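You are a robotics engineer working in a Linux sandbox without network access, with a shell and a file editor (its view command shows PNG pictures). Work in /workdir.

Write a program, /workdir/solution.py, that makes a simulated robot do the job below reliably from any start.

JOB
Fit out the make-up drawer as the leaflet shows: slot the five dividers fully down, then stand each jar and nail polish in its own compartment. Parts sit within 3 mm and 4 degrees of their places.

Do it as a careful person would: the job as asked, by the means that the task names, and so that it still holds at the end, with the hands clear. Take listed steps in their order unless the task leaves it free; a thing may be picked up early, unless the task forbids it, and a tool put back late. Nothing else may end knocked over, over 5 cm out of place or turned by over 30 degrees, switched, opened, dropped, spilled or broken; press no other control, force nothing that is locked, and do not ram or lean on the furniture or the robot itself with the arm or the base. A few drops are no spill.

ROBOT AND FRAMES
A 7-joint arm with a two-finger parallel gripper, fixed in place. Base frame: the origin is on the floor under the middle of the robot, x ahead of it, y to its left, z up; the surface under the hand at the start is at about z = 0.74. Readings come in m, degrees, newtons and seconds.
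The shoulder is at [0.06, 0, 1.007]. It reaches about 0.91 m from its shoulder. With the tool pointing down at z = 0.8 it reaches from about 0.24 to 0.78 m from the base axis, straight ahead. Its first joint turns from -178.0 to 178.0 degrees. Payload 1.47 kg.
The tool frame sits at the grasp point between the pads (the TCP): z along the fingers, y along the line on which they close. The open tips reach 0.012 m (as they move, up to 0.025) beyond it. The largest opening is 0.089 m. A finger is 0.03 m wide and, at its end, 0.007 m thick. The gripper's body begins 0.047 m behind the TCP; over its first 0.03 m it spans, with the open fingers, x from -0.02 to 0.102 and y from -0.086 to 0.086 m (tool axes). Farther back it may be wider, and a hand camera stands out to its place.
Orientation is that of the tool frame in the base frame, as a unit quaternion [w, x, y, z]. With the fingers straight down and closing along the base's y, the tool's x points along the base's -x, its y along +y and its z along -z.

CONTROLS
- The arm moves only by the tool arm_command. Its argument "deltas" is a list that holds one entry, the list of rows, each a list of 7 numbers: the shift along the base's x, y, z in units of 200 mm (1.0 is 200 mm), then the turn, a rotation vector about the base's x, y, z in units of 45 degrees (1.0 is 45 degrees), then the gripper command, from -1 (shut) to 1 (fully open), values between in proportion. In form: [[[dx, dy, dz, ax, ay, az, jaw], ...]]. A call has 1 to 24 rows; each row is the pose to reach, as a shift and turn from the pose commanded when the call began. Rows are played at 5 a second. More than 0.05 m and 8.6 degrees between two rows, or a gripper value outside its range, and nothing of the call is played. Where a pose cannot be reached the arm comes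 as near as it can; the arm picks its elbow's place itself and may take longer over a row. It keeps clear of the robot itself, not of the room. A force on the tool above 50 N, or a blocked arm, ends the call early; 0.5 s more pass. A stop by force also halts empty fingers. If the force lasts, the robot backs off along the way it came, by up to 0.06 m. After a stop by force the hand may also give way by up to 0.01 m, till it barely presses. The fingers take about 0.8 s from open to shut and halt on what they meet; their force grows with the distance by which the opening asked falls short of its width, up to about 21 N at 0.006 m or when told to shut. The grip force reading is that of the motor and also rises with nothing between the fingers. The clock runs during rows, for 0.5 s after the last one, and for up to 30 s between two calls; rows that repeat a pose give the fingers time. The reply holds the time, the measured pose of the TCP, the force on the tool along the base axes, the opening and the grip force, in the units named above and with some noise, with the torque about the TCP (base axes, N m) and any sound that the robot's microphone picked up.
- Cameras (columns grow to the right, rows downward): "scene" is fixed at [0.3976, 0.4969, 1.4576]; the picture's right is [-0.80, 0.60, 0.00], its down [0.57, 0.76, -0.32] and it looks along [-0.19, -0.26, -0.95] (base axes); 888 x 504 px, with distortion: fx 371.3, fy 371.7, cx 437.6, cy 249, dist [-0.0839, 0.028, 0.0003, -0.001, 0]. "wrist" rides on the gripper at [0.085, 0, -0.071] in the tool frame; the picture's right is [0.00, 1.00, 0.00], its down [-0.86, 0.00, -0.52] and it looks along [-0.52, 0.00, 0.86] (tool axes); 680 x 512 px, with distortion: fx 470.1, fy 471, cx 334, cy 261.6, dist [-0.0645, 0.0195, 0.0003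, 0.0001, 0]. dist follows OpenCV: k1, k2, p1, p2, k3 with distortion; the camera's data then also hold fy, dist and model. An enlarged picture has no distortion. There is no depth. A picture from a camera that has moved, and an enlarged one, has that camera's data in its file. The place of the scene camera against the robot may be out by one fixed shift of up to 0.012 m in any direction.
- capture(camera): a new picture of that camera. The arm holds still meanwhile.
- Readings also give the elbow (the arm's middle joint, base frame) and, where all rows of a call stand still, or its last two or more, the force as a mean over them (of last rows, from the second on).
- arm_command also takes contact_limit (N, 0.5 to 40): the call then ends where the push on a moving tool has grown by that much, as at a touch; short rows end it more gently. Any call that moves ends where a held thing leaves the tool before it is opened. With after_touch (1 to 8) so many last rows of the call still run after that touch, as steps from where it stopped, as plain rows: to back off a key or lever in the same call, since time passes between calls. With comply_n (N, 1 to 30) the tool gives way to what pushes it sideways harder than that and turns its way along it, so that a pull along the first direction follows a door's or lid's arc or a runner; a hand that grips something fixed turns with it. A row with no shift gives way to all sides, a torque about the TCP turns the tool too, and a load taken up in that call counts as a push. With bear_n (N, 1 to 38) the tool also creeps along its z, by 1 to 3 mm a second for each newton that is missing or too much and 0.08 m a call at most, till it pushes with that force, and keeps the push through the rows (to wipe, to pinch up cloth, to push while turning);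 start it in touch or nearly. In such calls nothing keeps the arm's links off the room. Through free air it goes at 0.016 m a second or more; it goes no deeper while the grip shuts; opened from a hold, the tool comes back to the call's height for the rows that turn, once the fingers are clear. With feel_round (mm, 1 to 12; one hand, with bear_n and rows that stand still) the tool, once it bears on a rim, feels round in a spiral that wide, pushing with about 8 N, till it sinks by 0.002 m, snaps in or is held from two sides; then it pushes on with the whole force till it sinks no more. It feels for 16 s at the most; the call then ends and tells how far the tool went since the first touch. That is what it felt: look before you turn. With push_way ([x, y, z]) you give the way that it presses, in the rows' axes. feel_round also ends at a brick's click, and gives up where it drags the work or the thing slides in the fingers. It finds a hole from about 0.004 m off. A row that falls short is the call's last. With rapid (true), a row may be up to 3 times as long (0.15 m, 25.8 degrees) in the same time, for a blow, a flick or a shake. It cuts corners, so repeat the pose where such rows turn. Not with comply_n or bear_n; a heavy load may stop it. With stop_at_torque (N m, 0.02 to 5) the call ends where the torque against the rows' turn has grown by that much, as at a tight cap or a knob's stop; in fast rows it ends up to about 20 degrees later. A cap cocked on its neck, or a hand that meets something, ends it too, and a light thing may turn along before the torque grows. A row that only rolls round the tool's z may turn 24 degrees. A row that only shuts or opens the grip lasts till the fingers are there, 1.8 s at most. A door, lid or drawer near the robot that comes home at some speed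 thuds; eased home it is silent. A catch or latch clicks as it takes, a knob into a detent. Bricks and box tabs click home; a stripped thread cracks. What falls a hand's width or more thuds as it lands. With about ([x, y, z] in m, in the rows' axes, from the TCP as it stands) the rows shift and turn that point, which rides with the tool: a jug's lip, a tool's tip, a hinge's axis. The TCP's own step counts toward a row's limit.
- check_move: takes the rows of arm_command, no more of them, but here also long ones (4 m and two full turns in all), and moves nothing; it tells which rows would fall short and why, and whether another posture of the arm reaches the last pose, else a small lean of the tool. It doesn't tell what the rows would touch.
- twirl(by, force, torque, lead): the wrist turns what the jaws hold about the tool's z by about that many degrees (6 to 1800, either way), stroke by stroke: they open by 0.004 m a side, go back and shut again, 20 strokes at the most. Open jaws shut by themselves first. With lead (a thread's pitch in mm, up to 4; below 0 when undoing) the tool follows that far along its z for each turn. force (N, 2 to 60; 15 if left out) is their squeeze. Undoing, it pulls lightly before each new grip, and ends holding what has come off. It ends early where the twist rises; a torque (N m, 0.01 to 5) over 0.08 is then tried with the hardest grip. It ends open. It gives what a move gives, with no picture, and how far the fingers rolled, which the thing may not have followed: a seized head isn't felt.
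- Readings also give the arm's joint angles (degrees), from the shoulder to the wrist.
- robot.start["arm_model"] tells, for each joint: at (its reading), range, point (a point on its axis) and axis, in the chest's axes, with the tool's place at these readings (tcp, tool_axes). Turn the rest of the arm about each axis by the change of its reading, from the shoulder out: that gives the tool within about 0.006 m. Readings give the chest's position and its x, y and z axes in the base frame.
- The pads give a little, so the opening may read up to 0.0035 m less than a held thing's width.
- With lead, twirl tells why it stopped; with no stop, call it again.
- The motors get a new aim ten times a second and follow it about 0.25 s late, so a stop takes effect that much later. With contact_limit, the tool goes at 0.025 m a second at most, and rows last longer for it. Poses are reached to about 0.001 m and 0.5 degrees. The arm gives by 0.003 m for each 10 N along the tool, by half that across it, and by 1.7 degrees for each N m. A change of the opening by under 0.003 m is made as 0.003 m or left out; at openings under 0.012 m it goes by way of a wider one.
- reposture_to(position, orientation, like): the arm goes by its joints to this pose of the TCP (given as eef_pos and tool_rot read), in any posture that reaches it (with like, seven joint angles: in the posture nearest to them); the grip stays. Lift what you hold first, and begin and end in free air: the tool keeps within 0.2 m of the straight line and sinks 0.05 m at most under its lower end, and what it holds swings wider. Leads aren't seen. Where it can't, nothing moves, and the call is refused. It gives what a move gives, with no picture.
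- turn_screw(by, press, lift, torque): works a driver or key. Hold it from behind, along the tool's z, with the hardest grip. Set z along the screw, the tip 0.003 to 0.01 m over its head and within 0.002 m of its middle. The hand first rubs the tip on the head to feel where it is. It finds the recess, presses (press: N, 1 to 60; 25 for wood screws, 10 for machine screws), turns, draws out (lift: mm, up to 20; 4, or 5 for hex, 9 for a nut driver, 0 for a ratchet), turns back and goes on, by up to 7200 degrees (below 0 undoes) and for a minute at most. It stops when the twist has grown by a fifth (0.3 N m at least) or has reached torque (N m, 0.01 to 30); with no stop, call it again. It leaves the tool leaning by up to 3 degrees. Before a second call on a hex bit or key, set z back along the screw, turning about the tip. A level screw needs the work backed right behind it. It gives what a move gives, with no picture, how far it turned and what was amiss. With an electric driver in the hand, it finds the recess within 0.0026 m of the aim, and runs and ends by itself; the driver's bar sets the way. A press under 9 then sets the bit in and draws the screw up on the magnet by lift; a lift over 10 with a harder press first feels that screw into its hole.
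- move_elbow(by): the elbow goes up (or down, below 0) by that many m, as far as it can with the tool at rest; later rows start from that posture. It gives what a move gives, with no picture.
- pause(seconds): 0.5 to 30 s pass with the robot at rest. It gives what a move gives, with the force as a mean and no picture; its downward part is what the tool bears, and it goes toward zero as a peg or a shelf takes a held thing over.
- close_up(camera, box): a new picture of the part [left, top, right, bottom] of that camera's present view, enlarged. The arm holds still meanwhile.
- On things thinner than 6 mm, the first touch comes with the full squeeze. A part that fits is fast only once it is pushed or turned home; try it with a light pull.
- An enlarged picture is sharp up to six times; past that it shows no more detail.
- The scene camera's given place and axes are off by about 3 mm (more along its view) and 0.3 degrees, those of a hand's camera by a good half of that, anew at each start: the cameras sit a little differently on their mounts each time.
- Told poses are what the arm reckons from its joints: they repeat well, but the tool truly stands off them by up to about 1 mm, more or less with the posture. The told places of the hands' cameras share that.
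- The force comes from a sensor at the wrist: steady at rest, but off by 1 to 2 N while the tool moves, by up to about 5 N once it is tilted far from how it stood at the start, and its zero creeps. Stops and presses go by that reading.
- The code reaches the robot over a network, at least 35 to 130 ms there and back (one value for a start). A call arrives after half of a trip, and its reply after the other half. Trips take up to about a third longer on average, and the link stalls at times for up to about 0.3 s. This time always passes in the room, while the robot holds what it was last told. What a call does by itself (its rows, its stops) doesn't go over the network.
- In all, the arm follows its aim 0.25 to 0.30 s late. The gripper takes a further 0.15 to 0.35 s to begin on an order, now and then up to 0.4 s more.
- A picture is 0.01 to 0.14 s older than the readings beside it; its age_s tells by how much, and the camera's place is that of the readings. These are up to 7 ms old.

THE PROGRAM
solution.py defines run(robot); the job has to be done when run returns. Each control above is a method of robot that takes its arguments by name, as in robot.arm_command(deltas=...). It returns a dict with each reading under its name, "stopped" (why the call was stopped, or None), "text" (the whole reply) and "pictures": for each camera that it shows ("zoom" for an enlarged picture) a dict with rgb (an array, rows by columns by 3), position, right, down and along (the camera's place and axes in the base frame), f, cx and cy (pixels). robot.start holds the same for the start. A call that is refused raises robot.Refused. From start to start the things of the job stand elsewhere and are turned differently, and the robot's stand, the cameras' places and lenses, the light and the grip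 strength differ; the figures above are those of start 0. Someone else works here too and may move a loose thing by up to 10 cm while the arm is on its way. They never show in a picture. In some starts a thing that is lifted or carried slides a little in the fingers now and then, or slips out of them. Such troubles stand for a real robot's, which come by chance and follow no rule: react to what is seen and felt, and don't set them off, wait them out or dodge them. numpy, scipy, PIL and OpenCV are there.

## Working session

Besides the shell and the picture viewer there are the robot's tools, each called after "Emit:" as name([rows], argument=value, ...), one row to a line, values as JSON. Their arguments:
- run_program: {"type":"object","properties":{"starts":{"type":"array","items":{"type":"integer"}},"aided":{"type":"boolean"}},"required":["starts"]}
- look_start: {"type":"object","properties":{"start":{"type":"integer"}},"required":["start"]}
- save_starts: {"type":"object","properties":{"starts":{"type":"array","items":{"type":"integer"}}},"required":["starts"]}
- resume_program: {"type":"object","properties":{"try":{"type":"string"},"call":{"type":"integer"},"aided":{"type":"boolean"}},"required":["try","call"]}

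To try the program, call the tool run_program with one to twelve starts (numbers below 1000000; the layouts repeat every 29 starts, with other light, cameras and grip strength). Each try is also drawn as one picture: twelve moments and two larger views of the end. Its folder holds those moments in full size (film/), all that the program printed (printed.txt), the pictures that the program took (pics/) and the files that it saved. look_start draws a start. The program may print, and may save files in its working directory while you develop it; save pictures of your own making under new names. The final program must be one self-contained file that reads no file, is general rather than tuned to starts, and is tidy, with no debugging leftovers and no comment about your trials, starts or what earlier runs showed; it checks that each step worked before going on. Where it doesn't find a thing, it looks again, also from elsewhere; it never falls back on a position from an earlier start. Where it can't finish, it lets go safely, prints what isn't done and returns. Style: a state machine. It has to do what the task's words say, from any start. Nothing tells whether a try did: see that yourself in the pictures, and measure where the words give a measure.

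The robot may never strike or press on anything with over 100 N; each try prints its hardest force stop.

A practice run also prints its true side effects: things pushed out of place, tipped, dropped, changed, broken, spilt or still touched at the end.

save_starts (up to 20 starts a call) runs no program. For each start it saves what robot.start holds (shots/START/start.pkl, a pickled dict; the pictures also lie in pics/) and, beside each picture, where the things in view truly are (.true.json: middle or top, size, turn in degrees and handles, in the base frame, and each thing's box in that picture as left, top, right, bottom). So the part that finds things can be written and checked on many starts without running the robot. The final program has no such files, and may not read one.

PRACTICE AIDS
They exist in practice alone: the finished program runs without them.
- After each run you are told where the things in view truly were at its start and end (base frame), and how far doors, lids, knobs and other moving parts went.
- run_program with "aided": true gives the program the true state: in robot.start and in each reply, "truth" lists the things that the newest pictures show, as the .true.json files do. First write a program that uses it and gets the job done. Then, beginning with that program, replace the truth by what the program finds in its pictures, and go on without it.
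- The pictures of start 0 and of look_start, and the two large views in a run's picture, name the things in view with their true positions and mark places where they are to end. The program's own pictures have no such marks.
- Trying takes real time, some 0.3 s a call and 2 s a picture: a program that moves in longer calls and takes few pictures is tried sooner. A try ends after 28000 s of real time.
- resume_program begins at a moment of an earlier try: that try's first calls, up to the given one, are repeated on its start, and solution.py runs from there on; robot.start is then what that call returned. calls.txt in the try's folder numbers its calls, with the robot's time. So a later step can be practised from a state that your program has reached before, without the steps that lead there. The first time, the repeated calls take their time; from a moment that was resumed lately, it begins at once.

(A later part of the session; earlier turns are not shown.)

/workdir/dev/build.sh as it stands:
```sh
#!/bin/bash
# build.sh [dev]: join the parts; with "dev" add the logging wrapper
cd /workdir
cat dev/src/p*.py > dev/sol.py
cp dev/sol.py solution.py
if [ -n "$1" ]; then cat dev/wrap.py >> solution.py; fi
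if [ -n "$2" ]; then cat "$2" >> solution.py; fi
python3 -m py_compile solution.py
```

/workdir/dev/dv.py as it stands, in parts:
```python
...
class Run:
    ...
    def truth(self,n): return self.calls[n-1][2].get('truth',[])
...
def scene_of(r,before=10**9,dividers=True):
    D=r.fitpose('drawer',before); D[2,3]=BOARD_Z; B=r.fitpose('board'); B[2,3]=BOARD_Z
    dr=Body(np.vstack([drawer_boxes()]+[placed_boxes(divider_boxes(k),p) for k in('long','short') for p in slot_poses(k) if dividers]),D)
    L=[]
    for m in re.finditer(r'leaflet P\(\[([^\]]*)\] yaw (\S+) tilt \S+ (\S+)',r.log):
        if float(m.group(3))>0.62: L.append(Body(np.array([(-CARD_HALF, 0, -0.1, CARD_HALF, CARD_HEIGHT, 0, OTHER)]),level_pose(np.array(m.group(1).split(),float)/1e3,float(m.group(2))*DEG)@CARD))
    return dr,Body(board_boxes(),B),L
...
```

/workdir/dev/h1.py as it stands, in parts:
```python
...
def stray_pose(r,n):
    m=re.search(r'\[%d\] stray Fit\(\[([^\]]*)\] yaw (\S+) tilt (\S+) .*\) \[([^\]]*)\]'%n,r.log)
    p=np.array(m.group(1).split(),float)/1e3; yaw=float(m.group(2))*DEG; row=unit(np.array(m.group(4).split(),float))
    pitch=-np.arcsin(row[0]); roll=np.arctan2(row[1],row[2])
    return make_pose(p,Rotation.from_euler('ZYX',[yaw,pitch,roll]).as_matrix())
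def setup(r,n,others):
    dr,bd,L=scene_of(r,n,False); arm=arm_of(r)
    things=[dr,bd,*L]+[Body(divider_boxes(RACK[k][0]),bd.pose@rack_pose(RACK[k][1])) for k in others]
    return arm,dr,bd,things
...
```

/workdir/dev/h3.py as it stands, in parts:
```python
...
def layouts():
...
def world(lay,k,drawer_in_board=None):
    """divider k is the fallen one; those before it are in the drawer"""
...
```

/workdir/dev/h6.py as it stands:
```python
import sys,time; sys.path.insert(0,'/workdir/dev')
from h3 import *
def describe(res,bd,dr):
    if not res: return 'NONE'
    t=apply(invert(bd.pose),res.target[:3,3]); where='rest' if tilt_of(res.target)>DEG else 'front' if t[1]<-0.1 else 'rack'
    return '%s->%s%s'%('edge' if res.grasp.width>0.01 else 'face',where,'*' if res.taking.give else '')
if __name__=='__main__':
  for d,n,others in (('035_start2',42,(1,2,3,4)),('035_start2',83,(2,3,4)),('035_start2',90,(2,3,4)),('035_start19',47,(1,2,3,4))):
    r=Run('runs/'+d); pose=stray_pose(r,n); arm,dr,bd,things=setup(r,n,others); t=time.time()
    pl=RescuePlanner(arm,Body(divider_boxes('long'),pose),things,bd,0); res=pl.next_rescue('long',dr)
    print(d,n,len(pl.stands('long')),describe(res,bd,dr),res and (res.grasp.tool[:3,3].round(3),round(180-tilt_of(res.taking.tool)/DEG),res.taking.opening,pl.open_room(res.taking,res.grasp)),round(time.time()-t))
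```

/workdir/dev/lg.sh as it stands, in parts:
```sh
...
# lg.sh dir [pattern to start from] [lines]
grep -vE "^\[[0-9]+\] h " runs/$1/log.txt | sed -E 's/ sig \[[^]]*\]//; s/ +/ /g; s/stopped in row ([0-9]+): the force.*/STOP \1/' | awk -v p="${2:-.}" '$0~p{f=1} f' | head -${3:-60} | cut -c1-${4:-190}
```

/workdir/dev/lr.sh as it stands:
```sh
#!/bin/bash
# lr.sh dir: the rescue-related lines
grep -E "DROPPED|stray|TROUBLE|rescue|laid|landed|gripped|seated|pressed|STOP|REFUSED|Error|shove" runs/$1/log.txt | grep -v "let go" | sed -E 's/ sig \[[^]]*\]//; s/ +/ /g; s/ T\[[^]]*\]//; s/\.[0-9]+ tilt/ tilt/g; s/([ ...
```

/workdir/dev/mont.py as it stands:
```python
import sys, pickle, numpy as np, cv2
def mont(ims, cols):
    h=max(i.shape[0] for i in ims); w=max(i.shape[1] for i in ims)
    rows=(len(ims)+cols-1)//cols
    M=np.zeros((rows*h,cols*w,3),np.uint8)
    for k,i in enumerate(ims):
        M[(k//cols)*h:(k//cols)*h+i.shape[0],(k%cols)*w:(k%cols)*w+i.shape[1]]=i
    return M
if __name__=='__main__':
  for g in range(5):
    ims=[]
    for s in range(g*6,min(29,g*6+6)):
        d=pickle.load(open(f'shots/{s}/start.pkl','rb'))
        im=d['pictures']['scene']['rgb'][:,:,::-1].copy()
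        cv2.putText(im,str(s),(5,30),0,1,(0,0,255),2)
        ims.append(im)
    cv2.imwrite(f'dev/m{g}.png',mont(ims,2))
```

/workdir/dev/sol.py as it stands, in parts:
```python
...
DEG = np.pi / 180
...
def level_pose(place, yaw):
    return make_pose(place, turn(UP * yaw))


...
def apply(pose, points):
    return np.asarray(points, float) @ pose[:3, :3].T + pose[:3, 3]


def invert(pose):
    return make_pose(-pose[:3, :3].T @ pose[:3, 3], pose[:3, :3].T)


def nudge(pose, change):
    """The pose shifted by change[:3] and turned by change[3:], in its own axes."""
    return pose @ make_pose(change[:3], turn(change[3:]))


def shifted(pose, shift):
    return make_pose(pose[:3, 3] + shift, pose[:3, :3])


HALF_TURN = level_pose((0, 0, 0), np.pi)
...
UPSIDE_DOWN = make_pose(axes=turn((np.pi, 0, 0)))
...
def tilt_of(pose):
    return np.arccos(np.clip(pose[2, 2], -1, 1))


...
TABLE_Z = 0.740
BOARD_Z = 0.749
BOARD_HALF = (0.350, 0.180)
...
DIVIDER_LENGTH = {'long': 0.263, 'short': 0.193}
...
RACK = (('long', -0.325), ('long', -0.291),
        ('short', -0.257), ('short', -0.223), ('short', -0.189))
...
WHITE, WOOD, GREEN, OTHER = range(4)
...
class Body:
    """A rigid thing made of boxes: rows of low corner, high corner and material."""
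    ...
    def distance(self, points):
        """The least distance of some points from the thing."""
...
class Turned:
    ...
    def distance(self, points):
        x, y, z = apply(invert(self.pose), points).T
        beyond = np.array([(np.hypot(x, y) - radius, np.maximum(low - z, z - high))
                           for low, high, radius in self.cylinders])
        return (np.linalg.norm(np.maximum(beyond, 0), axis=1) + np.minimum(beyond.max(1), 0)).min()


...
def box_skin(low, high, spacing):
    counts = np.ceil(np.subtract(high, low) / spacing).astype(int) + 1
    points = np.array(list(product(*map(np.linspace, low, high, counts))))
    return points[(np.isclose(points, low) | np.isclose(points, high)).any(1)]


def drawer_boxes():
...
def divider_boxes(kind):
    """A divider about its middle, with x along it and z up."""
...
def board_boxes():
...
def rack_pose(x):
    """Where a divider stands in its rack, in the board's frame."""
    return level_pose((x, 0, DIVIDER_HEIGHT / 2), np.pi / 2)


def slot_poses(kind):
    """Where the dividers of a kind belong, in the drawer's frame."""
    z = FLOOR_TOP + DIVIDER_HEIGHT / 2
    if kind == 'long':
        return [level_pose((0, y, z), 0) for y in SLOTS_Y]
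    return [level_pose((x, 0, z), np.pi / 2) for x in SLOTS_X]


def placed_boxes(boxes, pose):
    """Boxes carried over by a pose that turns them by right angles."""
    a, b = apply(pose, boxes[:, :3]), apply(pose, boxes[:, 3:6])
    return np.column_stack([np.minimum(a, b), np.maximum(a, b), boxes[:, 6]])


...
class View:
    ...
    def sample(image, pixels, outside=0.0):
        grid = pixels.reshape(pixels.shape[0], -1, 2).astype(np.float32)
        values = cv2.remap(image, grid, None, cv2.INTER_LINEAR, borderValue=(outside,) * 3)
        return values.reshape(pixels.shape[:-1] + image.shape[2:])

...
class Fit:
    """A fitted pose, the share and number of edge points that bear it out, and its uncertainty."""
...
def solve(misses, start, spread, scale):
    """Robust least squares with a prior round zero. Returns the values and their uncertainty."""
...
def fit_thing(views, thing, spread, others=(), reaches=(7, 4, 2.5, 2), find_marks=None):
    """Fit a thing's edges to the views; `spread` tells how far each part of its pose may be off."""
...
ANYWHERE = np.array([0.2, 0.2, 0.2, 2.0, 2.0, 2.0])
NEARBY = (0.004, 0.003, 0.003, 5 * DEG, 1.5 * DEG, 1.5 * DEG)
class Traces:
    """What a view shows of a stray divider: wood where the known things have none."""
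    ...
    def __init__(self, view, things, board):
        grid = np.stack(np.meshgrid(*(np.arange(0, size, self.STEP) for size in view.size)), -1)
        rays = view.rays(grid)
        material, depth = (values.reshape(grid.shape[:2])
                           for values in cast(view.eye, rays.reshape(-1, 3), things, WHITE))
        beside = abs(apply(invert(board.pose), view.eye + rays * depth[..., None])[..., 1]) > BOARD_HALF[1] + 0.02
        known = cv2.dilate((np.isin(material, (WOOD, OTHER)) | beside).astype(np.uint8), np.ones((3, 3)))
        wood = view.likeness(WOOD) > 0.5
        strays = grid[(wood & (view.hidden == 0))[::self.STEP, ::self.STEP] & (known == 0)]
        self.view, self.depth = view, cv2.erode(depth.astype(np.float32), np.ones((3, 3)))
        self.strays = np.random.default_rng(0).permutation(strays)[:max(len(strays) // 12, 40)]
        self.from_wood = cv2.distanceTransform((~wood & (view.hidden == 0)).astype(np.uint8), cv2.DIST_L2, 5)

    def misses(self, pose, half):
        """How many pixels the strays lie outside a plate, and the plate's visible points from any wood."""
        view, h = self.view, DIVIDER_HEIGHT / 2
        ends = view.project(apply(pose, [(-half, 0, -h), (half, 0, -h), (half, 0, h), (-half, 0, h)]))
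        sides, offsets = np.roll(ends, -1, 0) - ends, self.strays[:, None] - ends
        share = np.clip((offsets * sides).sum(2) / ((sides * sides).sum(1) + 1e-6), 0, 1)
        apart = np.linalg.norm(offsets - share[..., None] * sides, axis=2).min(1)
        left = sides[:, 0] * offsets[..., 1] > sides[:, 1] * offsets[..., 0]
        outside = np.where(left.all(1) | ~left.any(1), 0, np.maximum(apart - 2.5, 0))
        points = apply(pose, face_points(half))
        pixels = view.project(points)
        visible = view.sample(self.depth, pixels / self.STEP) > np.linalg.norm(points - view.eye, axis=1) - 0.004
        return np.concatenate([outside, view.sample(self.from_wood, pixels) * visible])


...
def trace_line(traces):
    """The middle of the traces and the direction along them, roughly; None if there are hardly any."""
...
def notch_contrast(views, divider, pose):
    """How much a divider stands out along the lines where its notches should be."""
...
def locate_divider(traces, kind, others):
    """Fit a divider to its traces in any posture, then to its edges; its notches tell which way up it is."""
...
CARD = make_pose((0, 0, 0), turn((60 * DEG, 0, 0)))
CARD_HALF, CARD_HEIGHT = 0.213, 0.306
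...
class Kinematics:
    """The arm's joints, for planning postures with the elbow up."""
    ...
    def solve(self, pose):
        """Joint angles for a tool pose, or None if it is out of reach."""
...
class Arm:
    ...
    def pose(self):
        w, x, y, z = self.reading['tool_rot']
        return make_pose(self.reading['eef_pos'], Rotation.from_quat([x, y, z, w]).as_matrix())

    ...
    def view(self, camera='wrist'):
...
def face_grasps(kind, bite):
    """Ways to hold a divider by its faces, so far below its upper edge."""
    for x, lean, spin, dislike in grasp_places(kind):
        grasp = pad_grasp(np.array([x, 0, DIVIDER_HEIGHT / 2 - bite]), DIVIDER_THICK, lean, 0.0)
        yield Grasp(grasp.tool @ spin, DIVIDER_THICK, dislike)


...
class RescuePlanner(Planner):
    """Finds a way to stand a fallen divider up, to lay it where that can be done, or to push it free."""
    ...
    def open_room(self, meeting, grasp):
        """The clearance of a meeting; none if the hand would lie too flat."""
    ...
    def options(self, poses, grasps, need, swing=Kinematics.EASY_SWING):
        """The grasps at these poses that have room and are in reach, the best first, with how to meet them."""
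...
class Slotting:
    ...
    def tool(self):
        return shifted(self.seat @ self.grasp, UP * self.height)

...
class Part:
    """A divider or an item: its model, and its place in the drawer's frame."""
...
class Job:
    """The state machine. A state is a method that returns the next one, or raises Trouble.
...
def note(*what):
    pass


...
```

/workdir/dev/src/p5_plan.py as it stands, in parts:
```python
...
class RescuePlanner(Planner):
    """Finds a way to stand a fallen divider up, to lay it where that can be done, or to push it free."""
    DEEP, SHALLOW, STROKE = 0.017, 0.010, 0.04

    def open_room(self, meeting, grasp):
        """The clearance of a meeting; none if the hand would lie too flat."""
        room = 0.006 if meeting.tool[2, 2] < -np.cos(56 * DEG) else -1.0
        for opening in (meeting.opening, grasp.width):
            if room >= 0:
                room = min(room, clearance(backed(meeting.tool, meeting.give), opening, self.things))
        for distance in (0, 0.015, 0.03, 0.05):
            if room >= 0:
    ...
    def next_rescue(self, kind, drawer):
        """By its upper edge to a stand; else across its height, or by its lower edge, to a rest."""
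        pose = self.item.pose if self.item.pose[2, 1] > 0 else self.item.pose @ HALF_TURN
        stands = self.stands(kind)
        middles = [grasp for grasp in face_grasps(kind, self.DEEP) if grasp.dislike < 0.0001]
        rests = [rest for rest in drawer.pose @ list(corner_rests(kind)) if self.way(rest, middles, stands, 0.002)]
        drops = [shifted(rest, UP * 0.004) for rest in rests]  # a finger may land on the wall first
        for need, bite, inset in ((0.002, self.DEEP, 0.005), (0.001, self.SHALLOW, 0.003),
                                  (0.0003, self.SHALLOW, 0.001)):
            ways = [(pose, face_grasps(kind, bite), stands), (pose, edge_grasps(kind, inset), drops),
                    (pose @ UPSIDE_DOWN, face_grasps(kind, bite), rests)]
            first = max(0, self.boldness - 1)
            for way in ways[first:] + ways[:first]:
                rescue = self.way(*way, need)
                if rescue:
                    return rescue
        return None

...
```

```bash
cd /workdir; awk '/^class Marks/,/^def calibrate/' dev/src/p2_vision.py | head -190
```

```text
class Marks:
    """Edge points of a model, each with the spot and normal found for it in a view."""
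    view: View
    points: np.ndarray
    pixels: np.ndarray
    normals: np.ndarray
    weights: np.ndarray
    expected: int
    slack: float = 1.5

    def misses(self, pose):
        return ((self.view.project(apply(pose, self.points)) - self.pixels) * self.normals).sum(1)


def box_marks(view, body, others, reach):
    """Look for the edges of a thing made of boxes where it stands out against another material."""
    points, ways, weights = edge_points(tuple(map(tuple, body.boxes)))
    world = apply(body.pose, points)
    pixels = view.project(world)
    along = view.project(apply(body.pose, points + ways * 0.001)) - pixels
    normals = unit(along)[:, ::-1] * (-1, 1)
    keep = ((np.linalg.norm(along, axis=1) > 0.25) & view.shows(pixels + normals * (reach + 2))
            & view.shows(pixels - normals * (reach + 2)))
    sides = {}
    for offset in (-0.3, 0.3, -2.5, 2.5):
        rays = view.rays(pixels[keep] + normals[keep] * offset)
        material, distance = np.full(len(keep), OTHER), np.zeros(len(keep))
        material[keep], distance[keep] = cast(view.eye, rays, [body, *others], WHITE)
        sides[offset] = material, distance
        keep &= material != OTHER
        if offset == 0.3:
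            depth = np.minimum(distance, sides[-0.3][1]) - np.linalg.norm(world - view.eye, axis=1)
            keep &= (material != sides[-0.3][0]) & (abs(depth) < 0.002) & (abs(distance - sides[-0.3][1]) > 0.003)
        elif abs(offset) > 1:
            keep &= material == sides[np.sign(offset) * 0.3][0]
    points, pixels, normals, weights = points[keep], pixels[keep], normals[keep], weights[keep]
    if not keep.any():
        return Marks(view, points, pixels, normals, weights, 0)
    mixes = np.array([CONTRAST[b, a] if (b, a) in CONTRAST else -np.array(CONTRAST[a, b])
                      for a, b in zip(sides[-0.3][0][keep], sides[0.3][0][keep])])
    colours, steps = profiles(view, view.rgb, pixels, normals, reach)
    place, rise = steepest((colours * mixes[:, None]).sum(2), steps)
    found = rise > 10
    pixels = pixels + normals * place[:, None]
    return Marks(view, points[found], pixels[found], normals[found], weights[found], len(found))


def outline_points(view, pose, rings, count):
    """Points of a turned part that make its outline in a view, their pixels and inward normals."""
    points = ring_points(rings)
    pixels = view.project(apply(pose, points))
    loop = cv2.convexHull(pixels.astype(np.float32), returnPoints=False)[:, 0]
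    loop = np.append(loop, loop[0])
    sides = np.diff(pixels[loop], axis=0)
    run = np.concatenate([[0], np.cumsum(np.linalg.norm(sides, axis=1))])
    at = np.linspace(0, run[-1], count, endpoint=False)
    points = np.column_stack([np.interp(at, run, column) for column in points[loop].T])
    normals = unit(sides)[np.searchsorted(run, at, 'right') - 1][:, ::-1] * (-1, 1)
    return points, view.project(apply(pose, points)), normals


def in_sight(view, item, points, normals, others, cover):
    """Which points of an item's edge are hidden neither by other things nor by the rings `cover`."""
    world = apply(item.pose, points)
    pixels = view.project(world)
    keep = view.shows(pixels + normals * 3) & view.shows(pixels - normals * 3)
    for offset in (-1.5, 1.5):
        distance = cast(view.eye, view.rays(pixels + normals * offset), others, OTHER)[1]
        keep &= distance > np.linalg.norm(world - view.eye, axis=1) - 0.008
    if cover:
        outline = view.outline(apply(item.pose, ring_points(cover)))
        keep &= [cv2.pointPolygonTest(outline, tuple(p), True) < -2.5 for p in pixels.tolist()]
    return keep


def outline_marks(view, item, others, reach):
    """Look for the outline of an item's coloured body and of its black cap."""
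    parts, found, expected = SHAPES[item.kind], [], 0
    from_top = apply(invert(item.pose), view.eye)[2] > parts[0][-1][0]
    for index, rings in enumerate(parts):
        rings = rings if index else tuple((z, radius - GLOSS[item.kind]) for z, radius in rings)
        points, pixels, normals = outline_points(view, item.pose, rings, 36 if index else 60)
        cover = parts[1 - index] if len(parts) > 1 and not (index and from_top) else None
        keep = in_sight(view, item, points, normals, others, cover)
        if keep.any():
            points, pixels, normals = points[keep], pixels[keep], normals[keep]
            image = view.darkness if index else view.likeness(item.colour)
            place, rise = steepest(*profiles(view, image, pixels, normals, reach))
            pixels = pixels + normals * place[:, None]
            good = (rise > 0.3) & view.shows(pixels - normals * 2)
            found.append(np.column_stack([points, pixels, normals, np.full(len(good), 1 - index / 2)])[good])
            expected += len(good)
    rows = np.vstack(found or [np.zeros((0, 8))])
    return Marks(view, rows[:, :3], rows[:, 3:5], rows[:, 5:7], rows[:, 7], expected, 2.2)


def rim_marks(view, item, others, reach):
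    """Look for the upper rim of a standing item's body, which is sharper than its outline."""
    body, *cap = SHAPES[item.kind]
    points = ring_points((body[-2],))
    pixels = view.project(apply(item.pose, points))
    normals = unit(np.roll(pixels, -1, 0) - np.roll(pixels, 1, 0))[:, ::-1] * (-1, 1)
    keep = in_sight(view, item, points, normals, others, cap and cap[0])
    colours, steps = profiles(view, np.sqrt(view.rgb), pixels, normals, reach)
    mixes = unit(colours[:, -2:].mean(1) - colours[:, :2].mean(1))
    place, rise = steepest((colours * mixes[:, None]).sum(2), steps)
    found = keep & (rise > 1)
    pixels = pixels + normals * place[:, None]
    return Marks(view, points[found], pixels[found], normals[found], np.ones(found.sum()), keep.sum())


@dataclass
class Fit:
    """A fitted pose, the share and number of edge points that bear it out, and its uncertainty."""
    pose: np.ndarray
    support: float = 0.0
    count: int = 0
    sigma: np.ndarray = field(default_factory=lambda: np.ones(6))
    marks: list = field(default_factory=list)


def solve(misses, start, spread, scale):
    """Robust least squares with a prior round zero. Returns the values and their uncertainty."""
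    def terms(x):
        r = misses(x * spread) / scale
        return np.concatenate([np.sign(r) * np.sqrt(np.log1p(r * r)), x])
    result = least_squares(terms, start / spread, method='lm', max_nfev=30 * len(start))
    return result.x * spread, np.sqrt(np.diag(np.linalg.inv(result.jac.T @ result.jac))) * spread


def fit_thing(views, thing, spread, others=(), reaches=(7, 4, 2.5, 2), find_marks=None):
    """Fit a thing's edges to the views; `spread` tells how far each part of its pose may be off."""
    find_marks = find_marks or (box_marks if isinstance(thing, Body) else outline_marks)
    spread, change = np.array(spread), np.zeros(6)
    for reach in reaches:
        guess = thing.at(nudge(thing.pose, change))
        marks = [find_marks(view, guess, others, reach) for view in views]
        if sum(len(m.points) for m in marks) < 12:
            return Fit(thing.pose, marks=marks)

        def misses(change):
            pose = nudge(thing.pose, change)
            return np.concatenate([m.misses(pose) * m.weights for m in marks])
        change, sigma = solve(misses, change, spread, max(0.7, reach / 3))
    pose = nudge(thing.pose, change)
    count = int(sum((abs(m.misses(pose)) < m.slack).sum() for m in marks))
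    return Fit(pose, count / sum(m.expected for m in marks), count, sigma, marks)


def calibrate(fits):
```

```bash
cd /workdir; grep -l locate_divider dev/*.py | grep -v "sol.py\|final"; cat dev/$(grep -l locate_divider dev/*.py | grep -v "sol.py\|final" | tail -1 | xargs basename) | head -50; python3 - <<'E'
import sys; sys.path.insert(0,'/workdir/dev')
from dv import *
r=Run('runs/036_start11')
for n in (363,385,403,421,460,502):
    k=[q for q in sorted(r.files) if q<=n][-1]
    print(n,[{a:t[a] for a in t if a in('centre','tilt','turn','yaw')} for t in r.truth(k) if t['name']=='short divider' and t['centre'][0]<0.16])
print([t for t in r.truth(k) if t['name']=='short divider'][0])
E
```

```text
dev/c4.py
dev/c6.py
import sys; sys.path.insert(0,'dev')
from c2 import *
def show(m):
    if m is None: return 'NONE'
    g=m.grasp; tip=apply(g.tool,UP*tip_reach(g.width))
    return 'w %.0f tip %s lean %.0f | tilt %.0f scoop %.0f open %.0f | target tilt %.0f at %s tool tilt %.0f'%(g.width*1e3,(tip*1e3).round(),np.arcsin(g.tool[0,2])/DEG,180-tilt_of(m.taking.tool)/DEG,gap(m.taking.entry,m.taking.tool)[0]*1e3,m.taking.opening*1e3,tilt_of(m.target)/DEG,(m.target[:3,3]*1e3).round(),180-tilt_of(m.setting.tool)/DEG)
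if __name__=='__main__':
  for d in ['runs/017_start%d'%k for k in (0,2,3,9,12,16,20)]:
    r,views,things,kind,spot,t=drop_case(d)
    tr=[Traces(v,things,things[1]) for v in views]
    P=locate_divider(tr,kind,things).pose
    k=5-len([x for x in things[2:] if x.boxes[0,6]==WOOD])-1
    stands=[things[1].pose@shifted(rack_pose(RACK[k][1]),(-0.015,y,0)) for y in (0,-0.03)]
    kin=Kinematics(r.start); print(d)
    for step in range(4):
        t0=time.time()
        m=RescuePlanner(kin,Body(divider_boxes(kind),P),things,things[1],0).next_rescue(kind,stands,things[0])
        print('   ',show(m),'t %.1f'%(time.time()-t0))
        if m is None or tilt_of(m.target)<DEG: break
        P=m.target@UPSIDE_DOWN if m.grasp.width<0.01 else m.target
363 [{'centre': [0.076, 0.675, 0.767], 'yaw': 46.0, 'tilt': 30}, {'centre': [0.093, 0.675, 0.769], 'yaw': 46.0, 'tilt': 7}]
385 [{'centre': [0.076, 0.675, 0.767], 'yaw': 46.0, 'tilt': 30}, {'centre': [0.093, 0.675, 0.769], 'yaw': 46.0, 'tilt': 7}]
403 [{'centre': [0.076, 0.675, 0.767], 'yaw': 46.0, 'tilt': 29}, {'centre': [0.093, 0.675, 0.769], 'yaw': 46.0, 'tilt': 7}]
421 [{'centre': [0.076, 0.675, 0.767], 'yaw': 46.0, 'tilt': 29}, {'centre': [0.093, 0.675, 0.769], 'yaw': 46.0, 'tilt': 7}]
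460 [{'centre': [0.13, 0.732, 0.767], 'yaw': 46.0, 'tilt': 35}, {'centre': [0.093, 0.675, 0.769], 'yaw': 46.0, 'tilt': 7}]
502 [{'centre': [0.134, 0.726, 0.765], 'yaw': 45.0, 'tilt': 90}, {'centre': [0.084, 0.679, 0.767], 'yaw': 48.0, 'tilt': 90}]
{'name': 'short divider', 'centre': [0.196, 0.606, 0.775], 'size': [0.193, 0.004, 0.04], 'yaw': 46.0, 'tilt': 0, 'foot_top_z': [0.755, 0.795]}
```

```bash
cd /workdir; cat > dev/h14.py <<'E'
import sys,time; sys.path.insert(0,'/workdir/dev')
from h1 import *
def cases():
    out=[]
    for d in sorted(glob.glob('runs/0*_start*')):
        if not os.path.exists(d+'/calls.pkl') or int(d[5:8])<19: continue
        log=open(d+'/log.txt').read()
        if 'stray Fit' not in log: continue
        r=Run(d); kind=None; seen={}
        for l in log.split('\n'):
            m=re.match(r'\[(\d+)\] == \w+ (long|short) divider',l)
            if m: kind=m.group(2)
            m=re.match(r'\[(\d+)\] stray Fit',l)
            if not m: continue
            n=int(m.group(1)); ns=[q for q in sorted(r.files) if q<=n][-3:]
            T={}
            for q in ns:
                for t in r.truth(q):
                    if 'divider' in t['name']: T[tuple(np.round(t['centre'],3))]=t
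            if not T: continue
            dr,bd,L=scene_of(r,n,False); slots=[];rack=[];stray=[]
            for t in T.values():
                k=t['name'].split()[0]; c=np.array(t['centre'])
                s=[i for i,p in enumerate(slot_poses(k)) if np.linalg.norm((dr.pose@p)[:3,3]-c)<0.003 and t['tilt']<3]
                q=[i for i,(kk,x) in enumerate(RACK) if kk==k and np.linalg.norm((bd.pose@rack_pose(x))[:3,3]-c)<0.004 and t['tilt']<9]
                if s: slots.append((k,s[0]))
                elif q: rack.append(q[0])
                else: stray.append(t)
            if len(stray)!=1 or not stray[0]['name'].startswith(kind): continue
            key=tuple(np.round(stray[0]['centre'],2)); seen[key]=seen.get(key,0)+1
            if seen[key]<=4: out.append((d,n,ns,kind,slots,rack,stray[0]))
    return out
RUNS={}
def load(c):
    d,n,ns,kind,slots,rack,t=c
    r=RUNS.setdefault(d,None) or Run(d); RUNS[d]=r
    dr,bd,L=scene_of(r,n,False)
    dr=Body(np.vstack([drawer_boxes()]+[placed_boxes(divider_boxes(k),slot_poses(k)[i]) for k,i in slots]),dr.pose)
    things=[dr,bd,*L]+[Body(divider_boxes(RACK[i][0]),bd.pose@rack_pose(RACK[i][1])) for i in rack]
    return [Traces(r.view(q),things,bd) for q in ns],kind,things,t
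def judge(fit,t):
    if fit.pose is None: return 'none',0,0
    e=np.linalg.norm(fit.pose[:3,3]-t['centre'])*1e3; a=abs(tilt_of(fit.pose)/DEG-t['tilt'])
    acc=fit.support>0.55 and fit.count>40; good=e<4.5 and a<10
    return ('ok' if good else 'WRONG') if acc else ('rej-good' if good else 'rej'),round(e,1),round(a)
if __name__=='__main__':
    f='dev/straycases.pkl'
    if not os.path.exists(f): pickle.dump(cases(),open(f,'wb'))
    C=pickle.load(open(f,'rb')); part=int(sys.argv[1]); res={}
    if part<0: print(len(C)); sys.exit()
    for i,c in enumerate(C):
        if i%2!=part: continue
        tr,kind,things,t=load(c); t0=time.time()
        try: fit=locate_divider(tr,kind,things)
        except Exception as e: fit=Fit(None)
        print(i,c[0][5:],c[1],*judge(fit,t),'tilt',t['tilt'],'sup %.2f n %d t %.0f'%(fit.support,fit.count,time.time()-t0),flush=True)
E
export OMP_NUM_THREADS=1 OPENBLAS_NUM_THREADS=1; python3 dev/h14.py -1; (timeout 540 python3 dev/h14.py 0 > /tmp/s0.txt 2>/tmp/e0.txt &); timeout 540 python3 dev/h14.py 1 > /tmp/s1.txt 2>/tmp/e1.txt; sleep 10; cat /tmp/s0.txt /tmp/s1.txt | sort -n > /tmp/base.txt; awk '{print $4}' /tmp/base.txt | sort | uniq -c; grep -v " ok " /tmp/base.txt; tail -2 /tmp/e1.txt
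```

```text
115
      4 WRONG
     99 ok
     12 rej
2 019_start0 252 WRONG 14.7 19 tilt 0 sup 0.71 n 118 t 2
14 019_start12 462 rej 176.2 56 tilt 10 sup 0.31 n 14 t 1
24 019_start9 45 WRONG 7.7 1 tilt 31 sup 0.70 n 96 t 2
33 020_start16 66 rej 12.0 0 tilt 14 sup 0.55 n 83 t 2
57 035_start13 359 rej 13.0 2 tilt 90 sup 0.50 n 75 t 2
81 036_start11 363 rej 28.8 66 tilt 30 sup 0.00 n 0 t 2
82 036_start11 369 WRONG 8.4 6 tilt 30 sup 0.64 n 48 t 3
83 036_start11 377 rej 294.3 51 tilt 30 sup 0.17 n 22 t 1
85 036_start11 436 rej 22.5 63 tilt 35 sup 0.00 n 0 t 1
88 036_start11 470 WRONG 5.3 10 tilt 35 sup 0.71 n 169 t 1
90 036_start11 485 rej 24.0 136 tilt 35 sup 0.40 n 39 t 1
101 036_start19 423 rej 65.5 1 tilt 65 sup 0.31 n 63 t 1
102 036_start19 430 rej 54.5 1 tilt 65 sup 0.41 n 83 t 1
103 036_start19 439 rej 41.8 4 tilt 65 sup 0.40 n 76 t 1
104 036_start19 450 rej 64.9 1 tilt 65 sup 0.47 n 96 t 1
106 036_start2 441 rej 10.4 9 tilt 89 sup 0.30 n 29 t 1
```

```bash
cd /workdir; python3 - <<'E'
p='dev/src/p3_find.py'; s=open(p).read()
def rep(a,b):
    global s
    assert s.count(a)==1,a
    s=s.replace(a,b)
rep('''        beside = abs(apply(invert(board.pose), view.eye + rays * depth[..., None])[..., 1]) > BOARD_HALF[1] + 0.02
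''','''        y = apply(invert(board.pose), view.eye + rays * depth[..., None])[..., 1]
        beside = (y < -BOARD_HALF[1] - 0.02) | (y > BOARD_HALF[1] + 0.08)
''')
rep('''        self.view, self.depth = view, cv2.erode(depth.astype(np.float32), np.ones((3, 3)))
''','''        self.view, self.board, self.depth = view, board, cv2.erode(depth.astype(np.float32), np.ones((3, 3)))
''')
rep('''        """How many pixels the strays lie outside a plate, and the plate's visible points from any wood."""
''','''        """How far the strays lie outside a plate, its visible points from any wood, and it under the ground."""
''')
rep('''        return np.concatenate([outside, view.sample(self.from_wood, pixels) * visible])
''','''        on_board = (abs(apply(invert(self.board.pose), points)[:, :2]) < BOARD_HALF).all(1)
        sunk = np.maximum(np.where(on_board, BOARD_Z, TABLE_Z) - points[:, 2], 0)
        return np.concatenate([outside, view.sample(self.from_wood, pixels) * visible, sunk * view.f / 0.33])
''')
open(p,'w').write(s)
E
cat dev/src/p*.py > dev/sol.py; cat > dev/hs.sh <<'E'
export OMP_NUM_THREADS=1 OPENBLAS_NUM_THREADS=1; timeout 560 python3 dev/h14.py 0 > /tmp/s0.txt 2>/tmp/e0.txt & timeout 560 python3 dev/h14.py 1 > /tmp/s1.txt 2>/tmp/e1.txt; wait; cat /tmp/s0.txt /tmp/s1.txt | sort -n > /tmp/new.txt; awk '{print $4}' /tmp/new.txt | sort | uniq -c; grep -v " ok " /tmp/new.txt; tail -2 /tmp/e1.txt
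E
bash dev/hs.sh; grep -n "^ANYWHERE\|^NEARBY" dev/sol.py
```

```text
      4 WRONG
    104 ok
      7 rej
2 019_start0 252 WRONG 14.6 19 tilt 0 sup 0.70 n 117 t 1
14 019_start12 462 rej 16.3 64 tilt 10 sup 0.18 n 19 t 2
24 019_start9 45 WRONG 7.6 1 tilt 31 sup 0.69 n 96 t 2
57 035_start13 359 rej 13.0 2 tilt 90 sup 0.50 n 75 t 2
81 036_start11 363 rej 10.1 58 tilt 30 sup 0.46 n 86 t 2
82 036_start11 369 rej 13.8 54 tilt 30 sup 0.41 n 78 t 2
83 036_start11 377 rej 318.9 28 tilt 30 sup 0.08 n 13 t 1
85 036_start11 436 WRONG 7.5 2 tilt 35 sup 0.57 n 112 t 2
88 036_start11 470 WRONG 5.8 10 tilt 35 sup 0.71 n 169 t 2
90 036_start11 485 rej 17.6 55 tilt 35 sup 0.47 n 57 t 1
106 036_start2 441 rej 10.4 9 tilt 89 sup 0.30 n 29 t 1
768:ANYWHERE = np.array([0.2, 0.2, 0.2, 2.0, 2.0, 2.0])
769:NEARBY = (0.004, 0.003, 0.003, 5 * DEG, 1.5 * DEG, 1.5 * DEG)
```

```bash
cd /workdir; cat > dev/h15.py <<'E'
import sys,time; sys.path.insert(0,'/workdir/dev')
from h14 import *
C=pickle.load(open('dev/straycases.pkl','rb'))
for i in map(int,sys.argv[1:]):
    traces,kind,others,t=load(C[i]); print('==',i,t['centre'],t['tilt'],[len(q.strays) for q in traces])
    line, half, views = trace_line(traces), DIVIDER_LENGTH[kind] / 2, [t.view for t in traces]; out=[]
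    for roll, shift in product(np.arange(0, 180, 30) * DEG, (-0.03, 0.03)):
        pose = nudge(line, (shift, 0, 0, roll, 0, 0))
        def misses(change): return np.concatenate([t.misses(nudge(pose, change), half) for t in traces])
        for scale in (12, 2): pose = nudge(pose, solve(misses, np.full(6, 1e-3), ANYWHERE, scale)[0])
        cost=np.log1p(misses(np.zeros(6)) ** 2 / 4).sum()
        pose = max(pose, pose @ UPSIDE_DOWN, key=lambda p: notch_contrast(views, kind, p) + 0.02 * p[2, 2])
        fit = fit_thing(views, Body(divider_boxes(kind), pose), NEARBY, others, (7, 4, 2.5, 2))
        pen=min(o.distance(apply(fit.pose,box_skin((-half,0,-.02),(half,0,.02),(0.01,1,0.002)))) for o in others)
        out.append((round(cost),round(roll/DEG),judge(fit,t)[1:],round(fit.support,2),fit.count,'score',round(fit.count*fit.support-cost/2),'pen',round(pen*1e3,1)))
    for o in sorted(out)[:8]: print('  ',*o)
E
python3 dev/h15.py 81 82 2 57 106 14 2>/dev/null | sed 's/np.float64//g'
```

```text
== 81 [0.076, 0.675, 0.767] 30 [40, 40, 50]
   393 30 ((18.4), 61) 0.4 65 score -170 pen -2.7
   427 0 ((7.0), 27) 0.45 45 score -193 pen 0.5
   437 0 ((9.1), 23) 0.15 14 score -216 pen -2.8
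   437 120 ((10.1), 29) 0.22 29 score -212 pen -0.3
   439 60 ((11.3), 57) 0.45 86 score -181 pen -4.0
   443 90 ((5.5), 61) 0.37 75 score -194 pen -3.2
   444 60 ((5.3), 61) 0.36 74 score -195 pen -3.6
   444 120 ((5.7), 62) 0.34 69 score -198 pen -2.8
== 82 [0.076, 0.675, 0.767] 30 [40, 40, 49]
   421 120 ((19.4), 63) 0.0 0 score -211 pen -1.8
   422 120 ((19.2), 63) 0.36 30 score -200 pen -2.0
   431 90 ((18.2), 72) 0.28 41 score -204 pen -5.6
   436 30 ((18.4), 60) 0.41 28 score -207 pen -2.9
   438 150 ((18.2), 72) 0.29 43 score -207 pen -5.6
   452 60 ((12.9), 53) 0.4 81 score -194 pen -4.3
   482 150 ((3.1), 60) 0.33 71 score -217 pen -4.3
   483 30 ((3.1), 60) 0.34 72 score -217 pen -4.4
== 2 [0.049, 0.676, 0.769] 0 [40, 40, 40]
   45 150 ((14.7), 19) 0.71 118 score 61 pen 5.3
   48 120 ((14.7), 19) 0.7 118 score 59 pen 5.2
   52 0 ((14.7), 19) 0.71 118 score 58 pen 5.3
   60 150 ((14.7), 19) 0.7 117 score 52 pen 5.3
   69 0 ((14.9), 19) 0.68 115 score 43 pen 5.3
   86 30 ((12.2), 58) 0.36 64 score -20 pen -5.4
   97 30 ((7.5), 56) 0.44 89 score -9 pen -2.0
   106 90 ((7.2), 56) 0.43 86 score -16 pen -2.0
== 57 [0.268, 0.481, 0.801] 90 [84, 112, 132]
   334 30 ((13.0), 2) 0.49 74 score -130 pen -3.3
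   334 30 ((13.0), 2) 0.51 76 score -128 pen -3.3
   334 60 ((13.0), 2) 0.49 73 score -131 pen -3.3
   334 60 ((13.0), 2) 0.5 74 score -130 pen -3.3
   334 90 ((13.0), 2) 0.5 74 score -130 pen -3.2
   334 90 ((13.0), 2) 0.51 76 score -128 pen -3.3
   334 120 ((13.0), 2) 0.48 72 score -132 pen -3.3
   334 120 ((13.0), 2) 0.5 75 score -129 pen -3.3
== 106 [0.215, 0.531, 0.807] 89 [61, 62, 67]
   99 120 ((8.2), 9) 0.25 24 score -44 pen -4.4
   101 30 ((10.4), 9) 0.3 29 score -42 pen -3.0
   101 30 ((10.5), 9) 0.3 29 score -42 pen -2.9
   101 60 ((10.3), 10) 0.29 28 score -42 pen -3.0
   101 60 ((10.5), 9) 0.3 29 score -42 pen -2.9
   101 90 ((10.4), 9) 0.3 29 score -42 pen -2.8
   101 90 ((10.4), 9) 0.31 30 score -41 pen -2.8
   101 120 ((10.4), 9) 0.3 29 score -42 pen -2.8
== 14 [0.37, 0.381, 0.821] 10 [40, 183, 41]
   752 90 ((21.0), 60) 0.18 19 score -372 pen -0.2
   755 0 ((21.1), 60) 0.19 20 score -374 pen -0.2
   761 30 ((21.2), 60) 0.21 23 score -376 pen 0.5
   765 150 ((24.7), 64) 0.0 0 score -382 pen -2.4
   780 120 ((18.1), 60) 0.13 14 score -388 pen 0.3
   784 30 ((22.5), 64) 0.0 0 score -392 pen -2.2
   784 60 ((19.2), 65) 0.1 12 score -391 pen 2.1
   784 120 ((23.5), 62) 0.0 0 score -392 pen -5.1
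```

```bash
cd /workdir; python3 - <<'E'
p='dev/src/p2_vision.py'; s=open(p).read()
a='np.sqrt(np.diag(np.linalg.inv(result.jac.T @ result.jac))) * spread'
assert s.count(a)==1
s=s.replace(a,'np.linalg.norm(np.linalg.pinv(result.jac), axis=1) * spread')
open(p,'w').write(s)
E
cat dev/src/p*.py > dev/sol.py; cat > dev/h16.py <<'E'
import sys,time; sys.path.insert(0,'/workdir/dev')
from h6 import *
LY=layouts()
def tryit(pl,pose,kind,bite):
    pose=pose if pose[2,1]>0 else pose@HALF_TURN
    o=list(islice(pl.options([pose],face_grasps(kind,bite),0.0003,Kinematics.SWING),3))
    return [(round(g.tool[0,3],2),round(np.arcsin(g.tool[0,2])/DEG),round(1e3*pl.open_room(m,g),1)) for _,g,m in o]
r=Run('runs/036_start21'); pose=stray_pose(r,62); arm,dr,bd,things=setup(r,62,(1,2,3,4)); B=invert(bd.pose)@pose; print(B[:3,3])
pl=RescuePlanner(arm,Body(divider_boxes('long'),pose),things,bd,1)
for bite in (0.010,0.007,0.005): print(bite,tryit(pl,pose,'long',bite))
for j in (2,8,13,0):
    for dy in (-0.02,0.0):
        arm,dr,bd,things=world(LY[j],0); pose=bd.pose@shifted(rack_pose(-0.308),(0,dy,0))
        pl=RescuePlanner(arm,Body(divider_boxes('long'),pose),things,bd,1)
        print(j,dy,[tryit(pl,pose,'long',b)[:1] for b in (0.010,0.007)])
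E
python3 dev/h16.py | sed 's/np.float64//g'
```

```text
[-0.30348647 -0.01902788  0.0198    ]
0.01 []
0.007 []
0.005 []
2 -0.02 [[((0.13), 0, (2.1))], [((0.0), 0, (0.6))]]
2 0.0 [[], [((0.0), 0, (0.6))]]
8 -0.02 [[((0.13), 0, (2.1))], [((0.06), 0, (0.6))]]
8 0.0 [[], [((0.09), 0, (0.6))]]
13 -0.02 [[((0.13), 0, (2.1))], [((0.0), 0, (0.6))]]
13 0.0 [[], [((0.0), 0, (0.6))]]
0 -0.02 [[((0.13), 0, (2.1))], [((0.02), 0, (0.6))]]
0 0.0 [[], [((0.04), 0, (0.6))]]
```

```bash
cd /workdir; python3 - <<'E'
p='dev/src/p5_plan.py'; s=open(p).read()
def rep(a,b):
    global s
    assert s.count(a)==1,a
    s=s.replace(a,b)
rep('''    DEEP, SHALLOW, STROKE = 0.017, 0.010, 0.04
''','''    DEEP, STROKE = 0.017, 0.04
''')
rep('''        for need, bite, inset in ((0.002, self.DEEP, 0.005), (0.001, self.SHALLOW, 0.003),
                                  (0.0003, self.SHALLOW, 0.001)):
''','''        for need, bite, inset in ((0.002, self.DEEP, 0.005), (0.001, 0.010, 0.003), (0.0003, 0.007, 0.001)):
''')
open(p,'w').write(s)
E
cat dev/mkresume.py; sed -n 32,37p runs/035_start2/calls.txt | cut -c1-150; sed -n 38,42p runs/035_start19/calls.txt | cut -c1-150; for s in 2 0 8; do grep -E "rescue 0" runs/036_start$s/log.txt | sed -E 's/ +/ /g' | awk '{print $1,$3}' | tr '\n' ';'; echo; grep -E "landed.* 0.0025" runs/036_start$s/log.txt | cut -c1-200; done
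```

```text
import sys,re,pickle,numpy as np
# mkresume.py run "pending colours": an extra that restores the job's knowledge after the dividers
d='runs/'+sys.argv[1]; log=open(d+'/log.txt').read()
start,_=pickle.load(open(d+'/calls.pkl','rb'))
def pose(pat,last=True):
    ms=list(re.finditer(pat+r'\(\[([^\]]*)\] yaw (\S+)',log)); 
    return [([float(v)/1e3 for v in m.group(1).split()],float(m.group(2))) for m in ms]
plan=re.search(r"plan ([{].*)",log).group(1)
mount=[float(v) for v in re.search(r'mounting \[([^\]]*)\]',log).group(1).split()]
print(f'''

# ======== practice only: take up a job after its dividers
_init0 = Job.__init__
def _init1(self, robot):
    robot.start.setdefault('arm_model', {start['arm_model']!r})
    robot.start.setdefault('chest position', {start['chest position']!r})
    _init0(self, robot)
    P = lambda p, z=None: level_pose((p[0][0], p[0][1], z or p[0][2]), p[1] * DEG)
    self.arm.mounting = np.array({mount}) * np.r_[[1e-3] * 3, [DEG] * 3]
    self.arm.asked = self.arm.opening
    self.drawer = Body(drawer_boxes(), P({pose('drawer Fit')[-1]}, BOARD_Z))
    self.board = Body(board_boxes(), P({pose('board Fit')[-1]}, BOARD_Z))
    for p in {pose('leaflet P')}:
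        self.leaflets.append(Body(np.array([(-CARD_HALF, 0, -0.1, CARD_HALF, CARD_HEIGHT, 0, OTHER)]), P(p) @ CARD))
    pose = P({pose('leaflet P')[0]})
    self.arm.free_radius = pose[:3, 3] @ pose[:3, 1] - 0.07
    self.plan = {plan}
    for kind in ('long', 'short'):
        for slot in slot_poses(kind):
            self.dividers.append(Part(kind + ' divider', kind, Body(divider_boxes(kind), self.drawer.pose @ slot), slot, True))
    for colour, kind in ITEMS:
        place = make_pose((*self.plan[colour], FLOOR_TOP))
        done = colour not in {sys.argv[2].split()!r}
        self.items.append(Part(colour + ' ' + kind, kind, Turned(colour, kind, self.drawer.pose @ place if done else None), place, done))
    self.drawer_found = self.calibrated = self.surveyed = True
Job.__init__ = _init1
''')
32 50.4 s arm_command
33 51.8 s arm_command
34 53.2 s arm_command
35 54.6 s arm_command
36 56.4 s reposture_to
37 58.4 s arm_command
38 62.3 s arm_command
39 65.9 s arm_command
40 67.3 s arm_command
41 69.1 s reposture_to
42 70.9 s arm_command
[125] 0.004;[333] 0.004;[447] 0.04;[472] 0.004;
[454] landed [ 0.0195 -0.1507  0.2309] 0.0025 R([170.7 487.8 840.8] F[-0.5, 0.2, 0.4] T[-0.02, -0.08, -0.01] w52.2 ff0.0 )
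[172] 0.004;[271] 0.004;[531] 0.004;
[47] 0.004;[256] 0.004;[371] 0.004;
```

```bash
cd /workdir; cat > dev/mkresume2.py <<'E'
import sys,re,pickle,numpy as np
# mkresume2.py run call done astray: take up a job after a divider was dropped
d='runs/'+sys.argv[1]; upto=int(sys.argv[2]); done=int(sys.argv[3])
log='\n'.join(l for l in open(d+'/log.txt').read().split('\n') if re.match(r'\[(\d+)\]',l) and int(re.match(r'\[(\d+)\]',l).group(1))<=upto)
start,_=pickle.load(open(d+'/calls.pkl','rb'))
def pose(pat):
    return [([float(v)/1e3 for v in m.group(1).split()],float(m.group(2))) for m in re.finditer(pat+r'\(\[([^\]]*)\] yaw (\S+)',log)]
plan=re.search(r"plan ([{].*)",log).group(1)
mount=[float(v) for v in re.search(r'mounting \[([^\]]*)\]',log).group(1).split()]
leaf=[([float(v)/1e3 for v in m.group(1).split()],float(m.group(2))) for m in re.finditer(r'leaflet P\(\[([^\]]*)\] yaw (\S+) tilt \S+ (\S+)',log) if float(m.group(3))>0.5]
print(f'''

# ======== practice only: take up a job after a drop
_init0 = Job.__init__
def _init1(self, robot):
    robot.start.setdefault('arm_model', {start['arm_model']!r})
    robot.start.setdefault('chest position', {start['chest position']!r})
    _init0(self, robot)
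    P = lambda p, z=None: level_pose((p[0][0], p[0][1], z or p[0][2]), p[1] * DEG)
    self.arm.mounting = np.array({mount}) * np.r_[[1e-3] * 3, [DEG] * 3]
    self.arm.asked = self.arm.opening
    self.drawer = Body(drawer_boxes(), P({pose('drawer Fit')[-1]}, BOARD_Z))
    self.board = Body(board_boxes(), P({pose('board Fit')[-1]}, BOARD_Z))
    for p in {leaf}:
        self.leaflets.append(Body(np.array([(-CARD_HALF, 0, -0.1, CARD_HALF, CARD_HEIGHT, 0, OTHER)]), P(p) @ CARD))
    pose = P({leaf[0]})
    self.arm.free_radius = pose[:3, 3] @ pose[:3, 1] - 0.07
    self.plan = {plan}
    slots = slot_poses('long') + slot_poses('short')
    for k, (kind, x) in enumerate(RACK):
        done = k < {done}
        self.dividers.append(Part(kind + ' divider', kind, Body(divider_boxes(kind), self.drawer.pose @ slots[k] if done else self.board.pose @ rack_pose(x)), slots[k] if done else None, done))
    part = self.dividers[{done}]
    part.astray, part.failures, part.picks = True, 1, 1
    part.model.pose = P({pose('DROPPED . P')[-1]}, BOARD_Z)
    self.drawer_found = self.calibrated = self.surveyed = self.inspected = True
    self.MOST_TROUBLES = 8
    note('mounting', self.arm.mounting); note('board', Fit(self.board.pose)); note('drawer', Fit(self.drawer.pose)); note('leaflet', pose, 0.9)
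Job.__init__ = _init1
_choose = Job.choose
def choose(self):
    return self.withdraw if all(d.done for d in self.dividers if d.kind == RACK[{done}][0]) else _choose(self)
Job.choose = choose
Job.report = lambda self: print('dividers done', [bool(d.done) for d in self.dividers], self.troubles)
''')
E
python3 dev/mkresume2.py 035_start2 35 0 > /tmp/extra.py && dev/build.sh dev /tmp/extra.py
```

```text
(no output)
```

Emit:
resume_program(try="035_start2", call=35, aided=true)

```text
start 2: the program ran to its end; ended at 335 s after 168 calls; force stops 0; side effects: none; picture: runs/037_start2/film.png
truly, at the start (base frame, m): make-up drawer middle [0.292, 0.442, 0.788], turned -45.0 degrees; long divider middle [0.056, 0.665, 0.769], turned 45.0 degrees; long divider middle [0.08, 0.641, 0.769], turned 45.0 degrees; short divider middle [0.104, 0.617, 0.769], turned 45.0 degrees; short divider middle [0.128, 0.593, 0.769], turned 45.0 degrees; short divider middle [0.151, 0.569, 0.769], turned 45.0 degrees; pink jar middle [0.604, 0.308, 0.777], turned 31.0 degrees; blue jar middle [0.381, 0.091, 0.777], turned -50.0 degrees; yellow jar middle [0.481, 0.252, 0.777], turned -135.0 degrees; red nail polish middle [0.472, 0.355, 0.779], turned 62.0 degrees; purple nail polish middle [0.521, 0.441, 0.779], turned -144.0 degrees; teal nail polish middle [0.364, 0.178, 0.779], turned -140.0 degrees; green work board middle [0.285, 0.435, 0.751], turned -45.0 degrees; drawer leaflet middle [0.515, 0.671, 0.873], turned -40.0 degrees
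truly, at the end (base frame, m): make-up drawer middle [0.292, 0.442, 0.788], turned -45.0 degrees; long divider middle [0.277, 0.428, 0.775], turned 135.0 degrees; long divider middle [0.323, 0.473, 0.775], turned 135.0 degrees; short divider middle [0.104, 0.617, 0.769], turned 45.0 degrees; short divider middle [0.128, 0.593, 0.769], turned 45.0 degrees; short divider middle [0.151, 0.569, 0.769], turned 45.0 degrees; pink jar middle [0.604, 0.308, 0.777], turned 31.0 degrees; blue jar middle [0.381, 0.091, 0.777], turned -50.0 degrees; yellow jar middle [0.481, 0.252, 0.777], turned -135.0 degrees; red nail polish middle [0.472, 0.355, 0.779], turned 62.0 degrees; purple nail polish middle [0.521, 0.441, 0.779], turned -144.0 degrees; teal nail polish middle [0.364, 0.178, 0.779], turned -140.0 degrees; green work board middle [0.285, 0.435, 0.751], turned -45.0 degrees; drawer leaflet middle [0.515, 0.671, 0.873], turned -40.0 degrees
dividers done [True, True, False, False, False] 0
```

```bash
cd /workdir; d=$(ls runs | tail -1); dev/lr.sh $d 40 1 230 | grep -v "== plan_res" | sed -E 's/sup 0/s/'; python3 dev/mkresume2.py 035_start19 40 0 > /tmp/extra.py && dev/build.sh dev /tmp/extra.py
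```

```text
[7] stray Fit([ 33 687 748] yaw 44 tilt 109 s.84 n 281) [ 0. -0.9452 -0.3266]
[7] rescue 0.0402 P([-16 648 778] yaw 44 tilt 166) P([-15 646 768] yaw 44 tilt 166) 0.0522 P([371 401 823 ] yaw -103 tilt 90) P([359 338 843] yaw 76 tilt 174) [ 0.0638 0.0206 -0.0022]
[14] landed [ 0.3515 0.0471 -0.1359] 0.0025 R([-14 646 768] F[-0.3, -0.9, 1.3] w52 ff0.1 )
[15] gripped R([-15 646 769 ] F[-0.8, -0.4, 2.5] w39 ff26 )
[21] laid P([359 339 846] yaw 76 tilt 174) [0.0332 0.5983 2.967 ] R([359 339 846] F[-0.4, 0.1, -0.3] w39 ff27 stopped in row 3: the force on the tool changed by as much as was asked; the commanded pose now lies on the row's line, 
[32] stray Fit([370 401 823] yaw 77 tilt 89 s.90 n 257) [-0.0401 -0.9992 0.0013]
[32] rescue 0.004 P([350 406 833] yaw 77 tilt 130) P([355 406 854] yaw 77 tilt 130) 0.02749 P([ 42 676 769 ] yaw -135 tilt 0.0) P([ 42 676 796] yaw 44 tilt 180) [0. 0. 0.0276]
[39] landed [0.4539 0.6495 0.4691] 0 R([355 407 854] F[-1.6, -0.8, 1.3] w27 ff0.1 )
[40] gripped R([355 406 854] F[-1.4, -0.9, 1.4] w3.8 ff24 )
[45] laid P([ 43 677 803] yaw 44 tilt 179) [0.373 0.7166 6.8282] R([ 43 677 803] F[-0.1, -0.5, 1.7] w3.8 ff25 stopped in row 20: the force on the tool changed by as much as was asked; the commanded pose now lies on the row's line,
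[61] gripped R([ 42 674 793] F[-0.4, 0.1, 0.3] w3.8 ff24 )
[108] seated -0.4718 1 [-0.7571 -0.5692 0. ]
[122] gripped R([ 79 639 793] F[-0.2, -0.2, 0.5] w3.8 ff24 )
[165] seated 0.1282 0 [ 0.0643 -0.8212 0. ]
```

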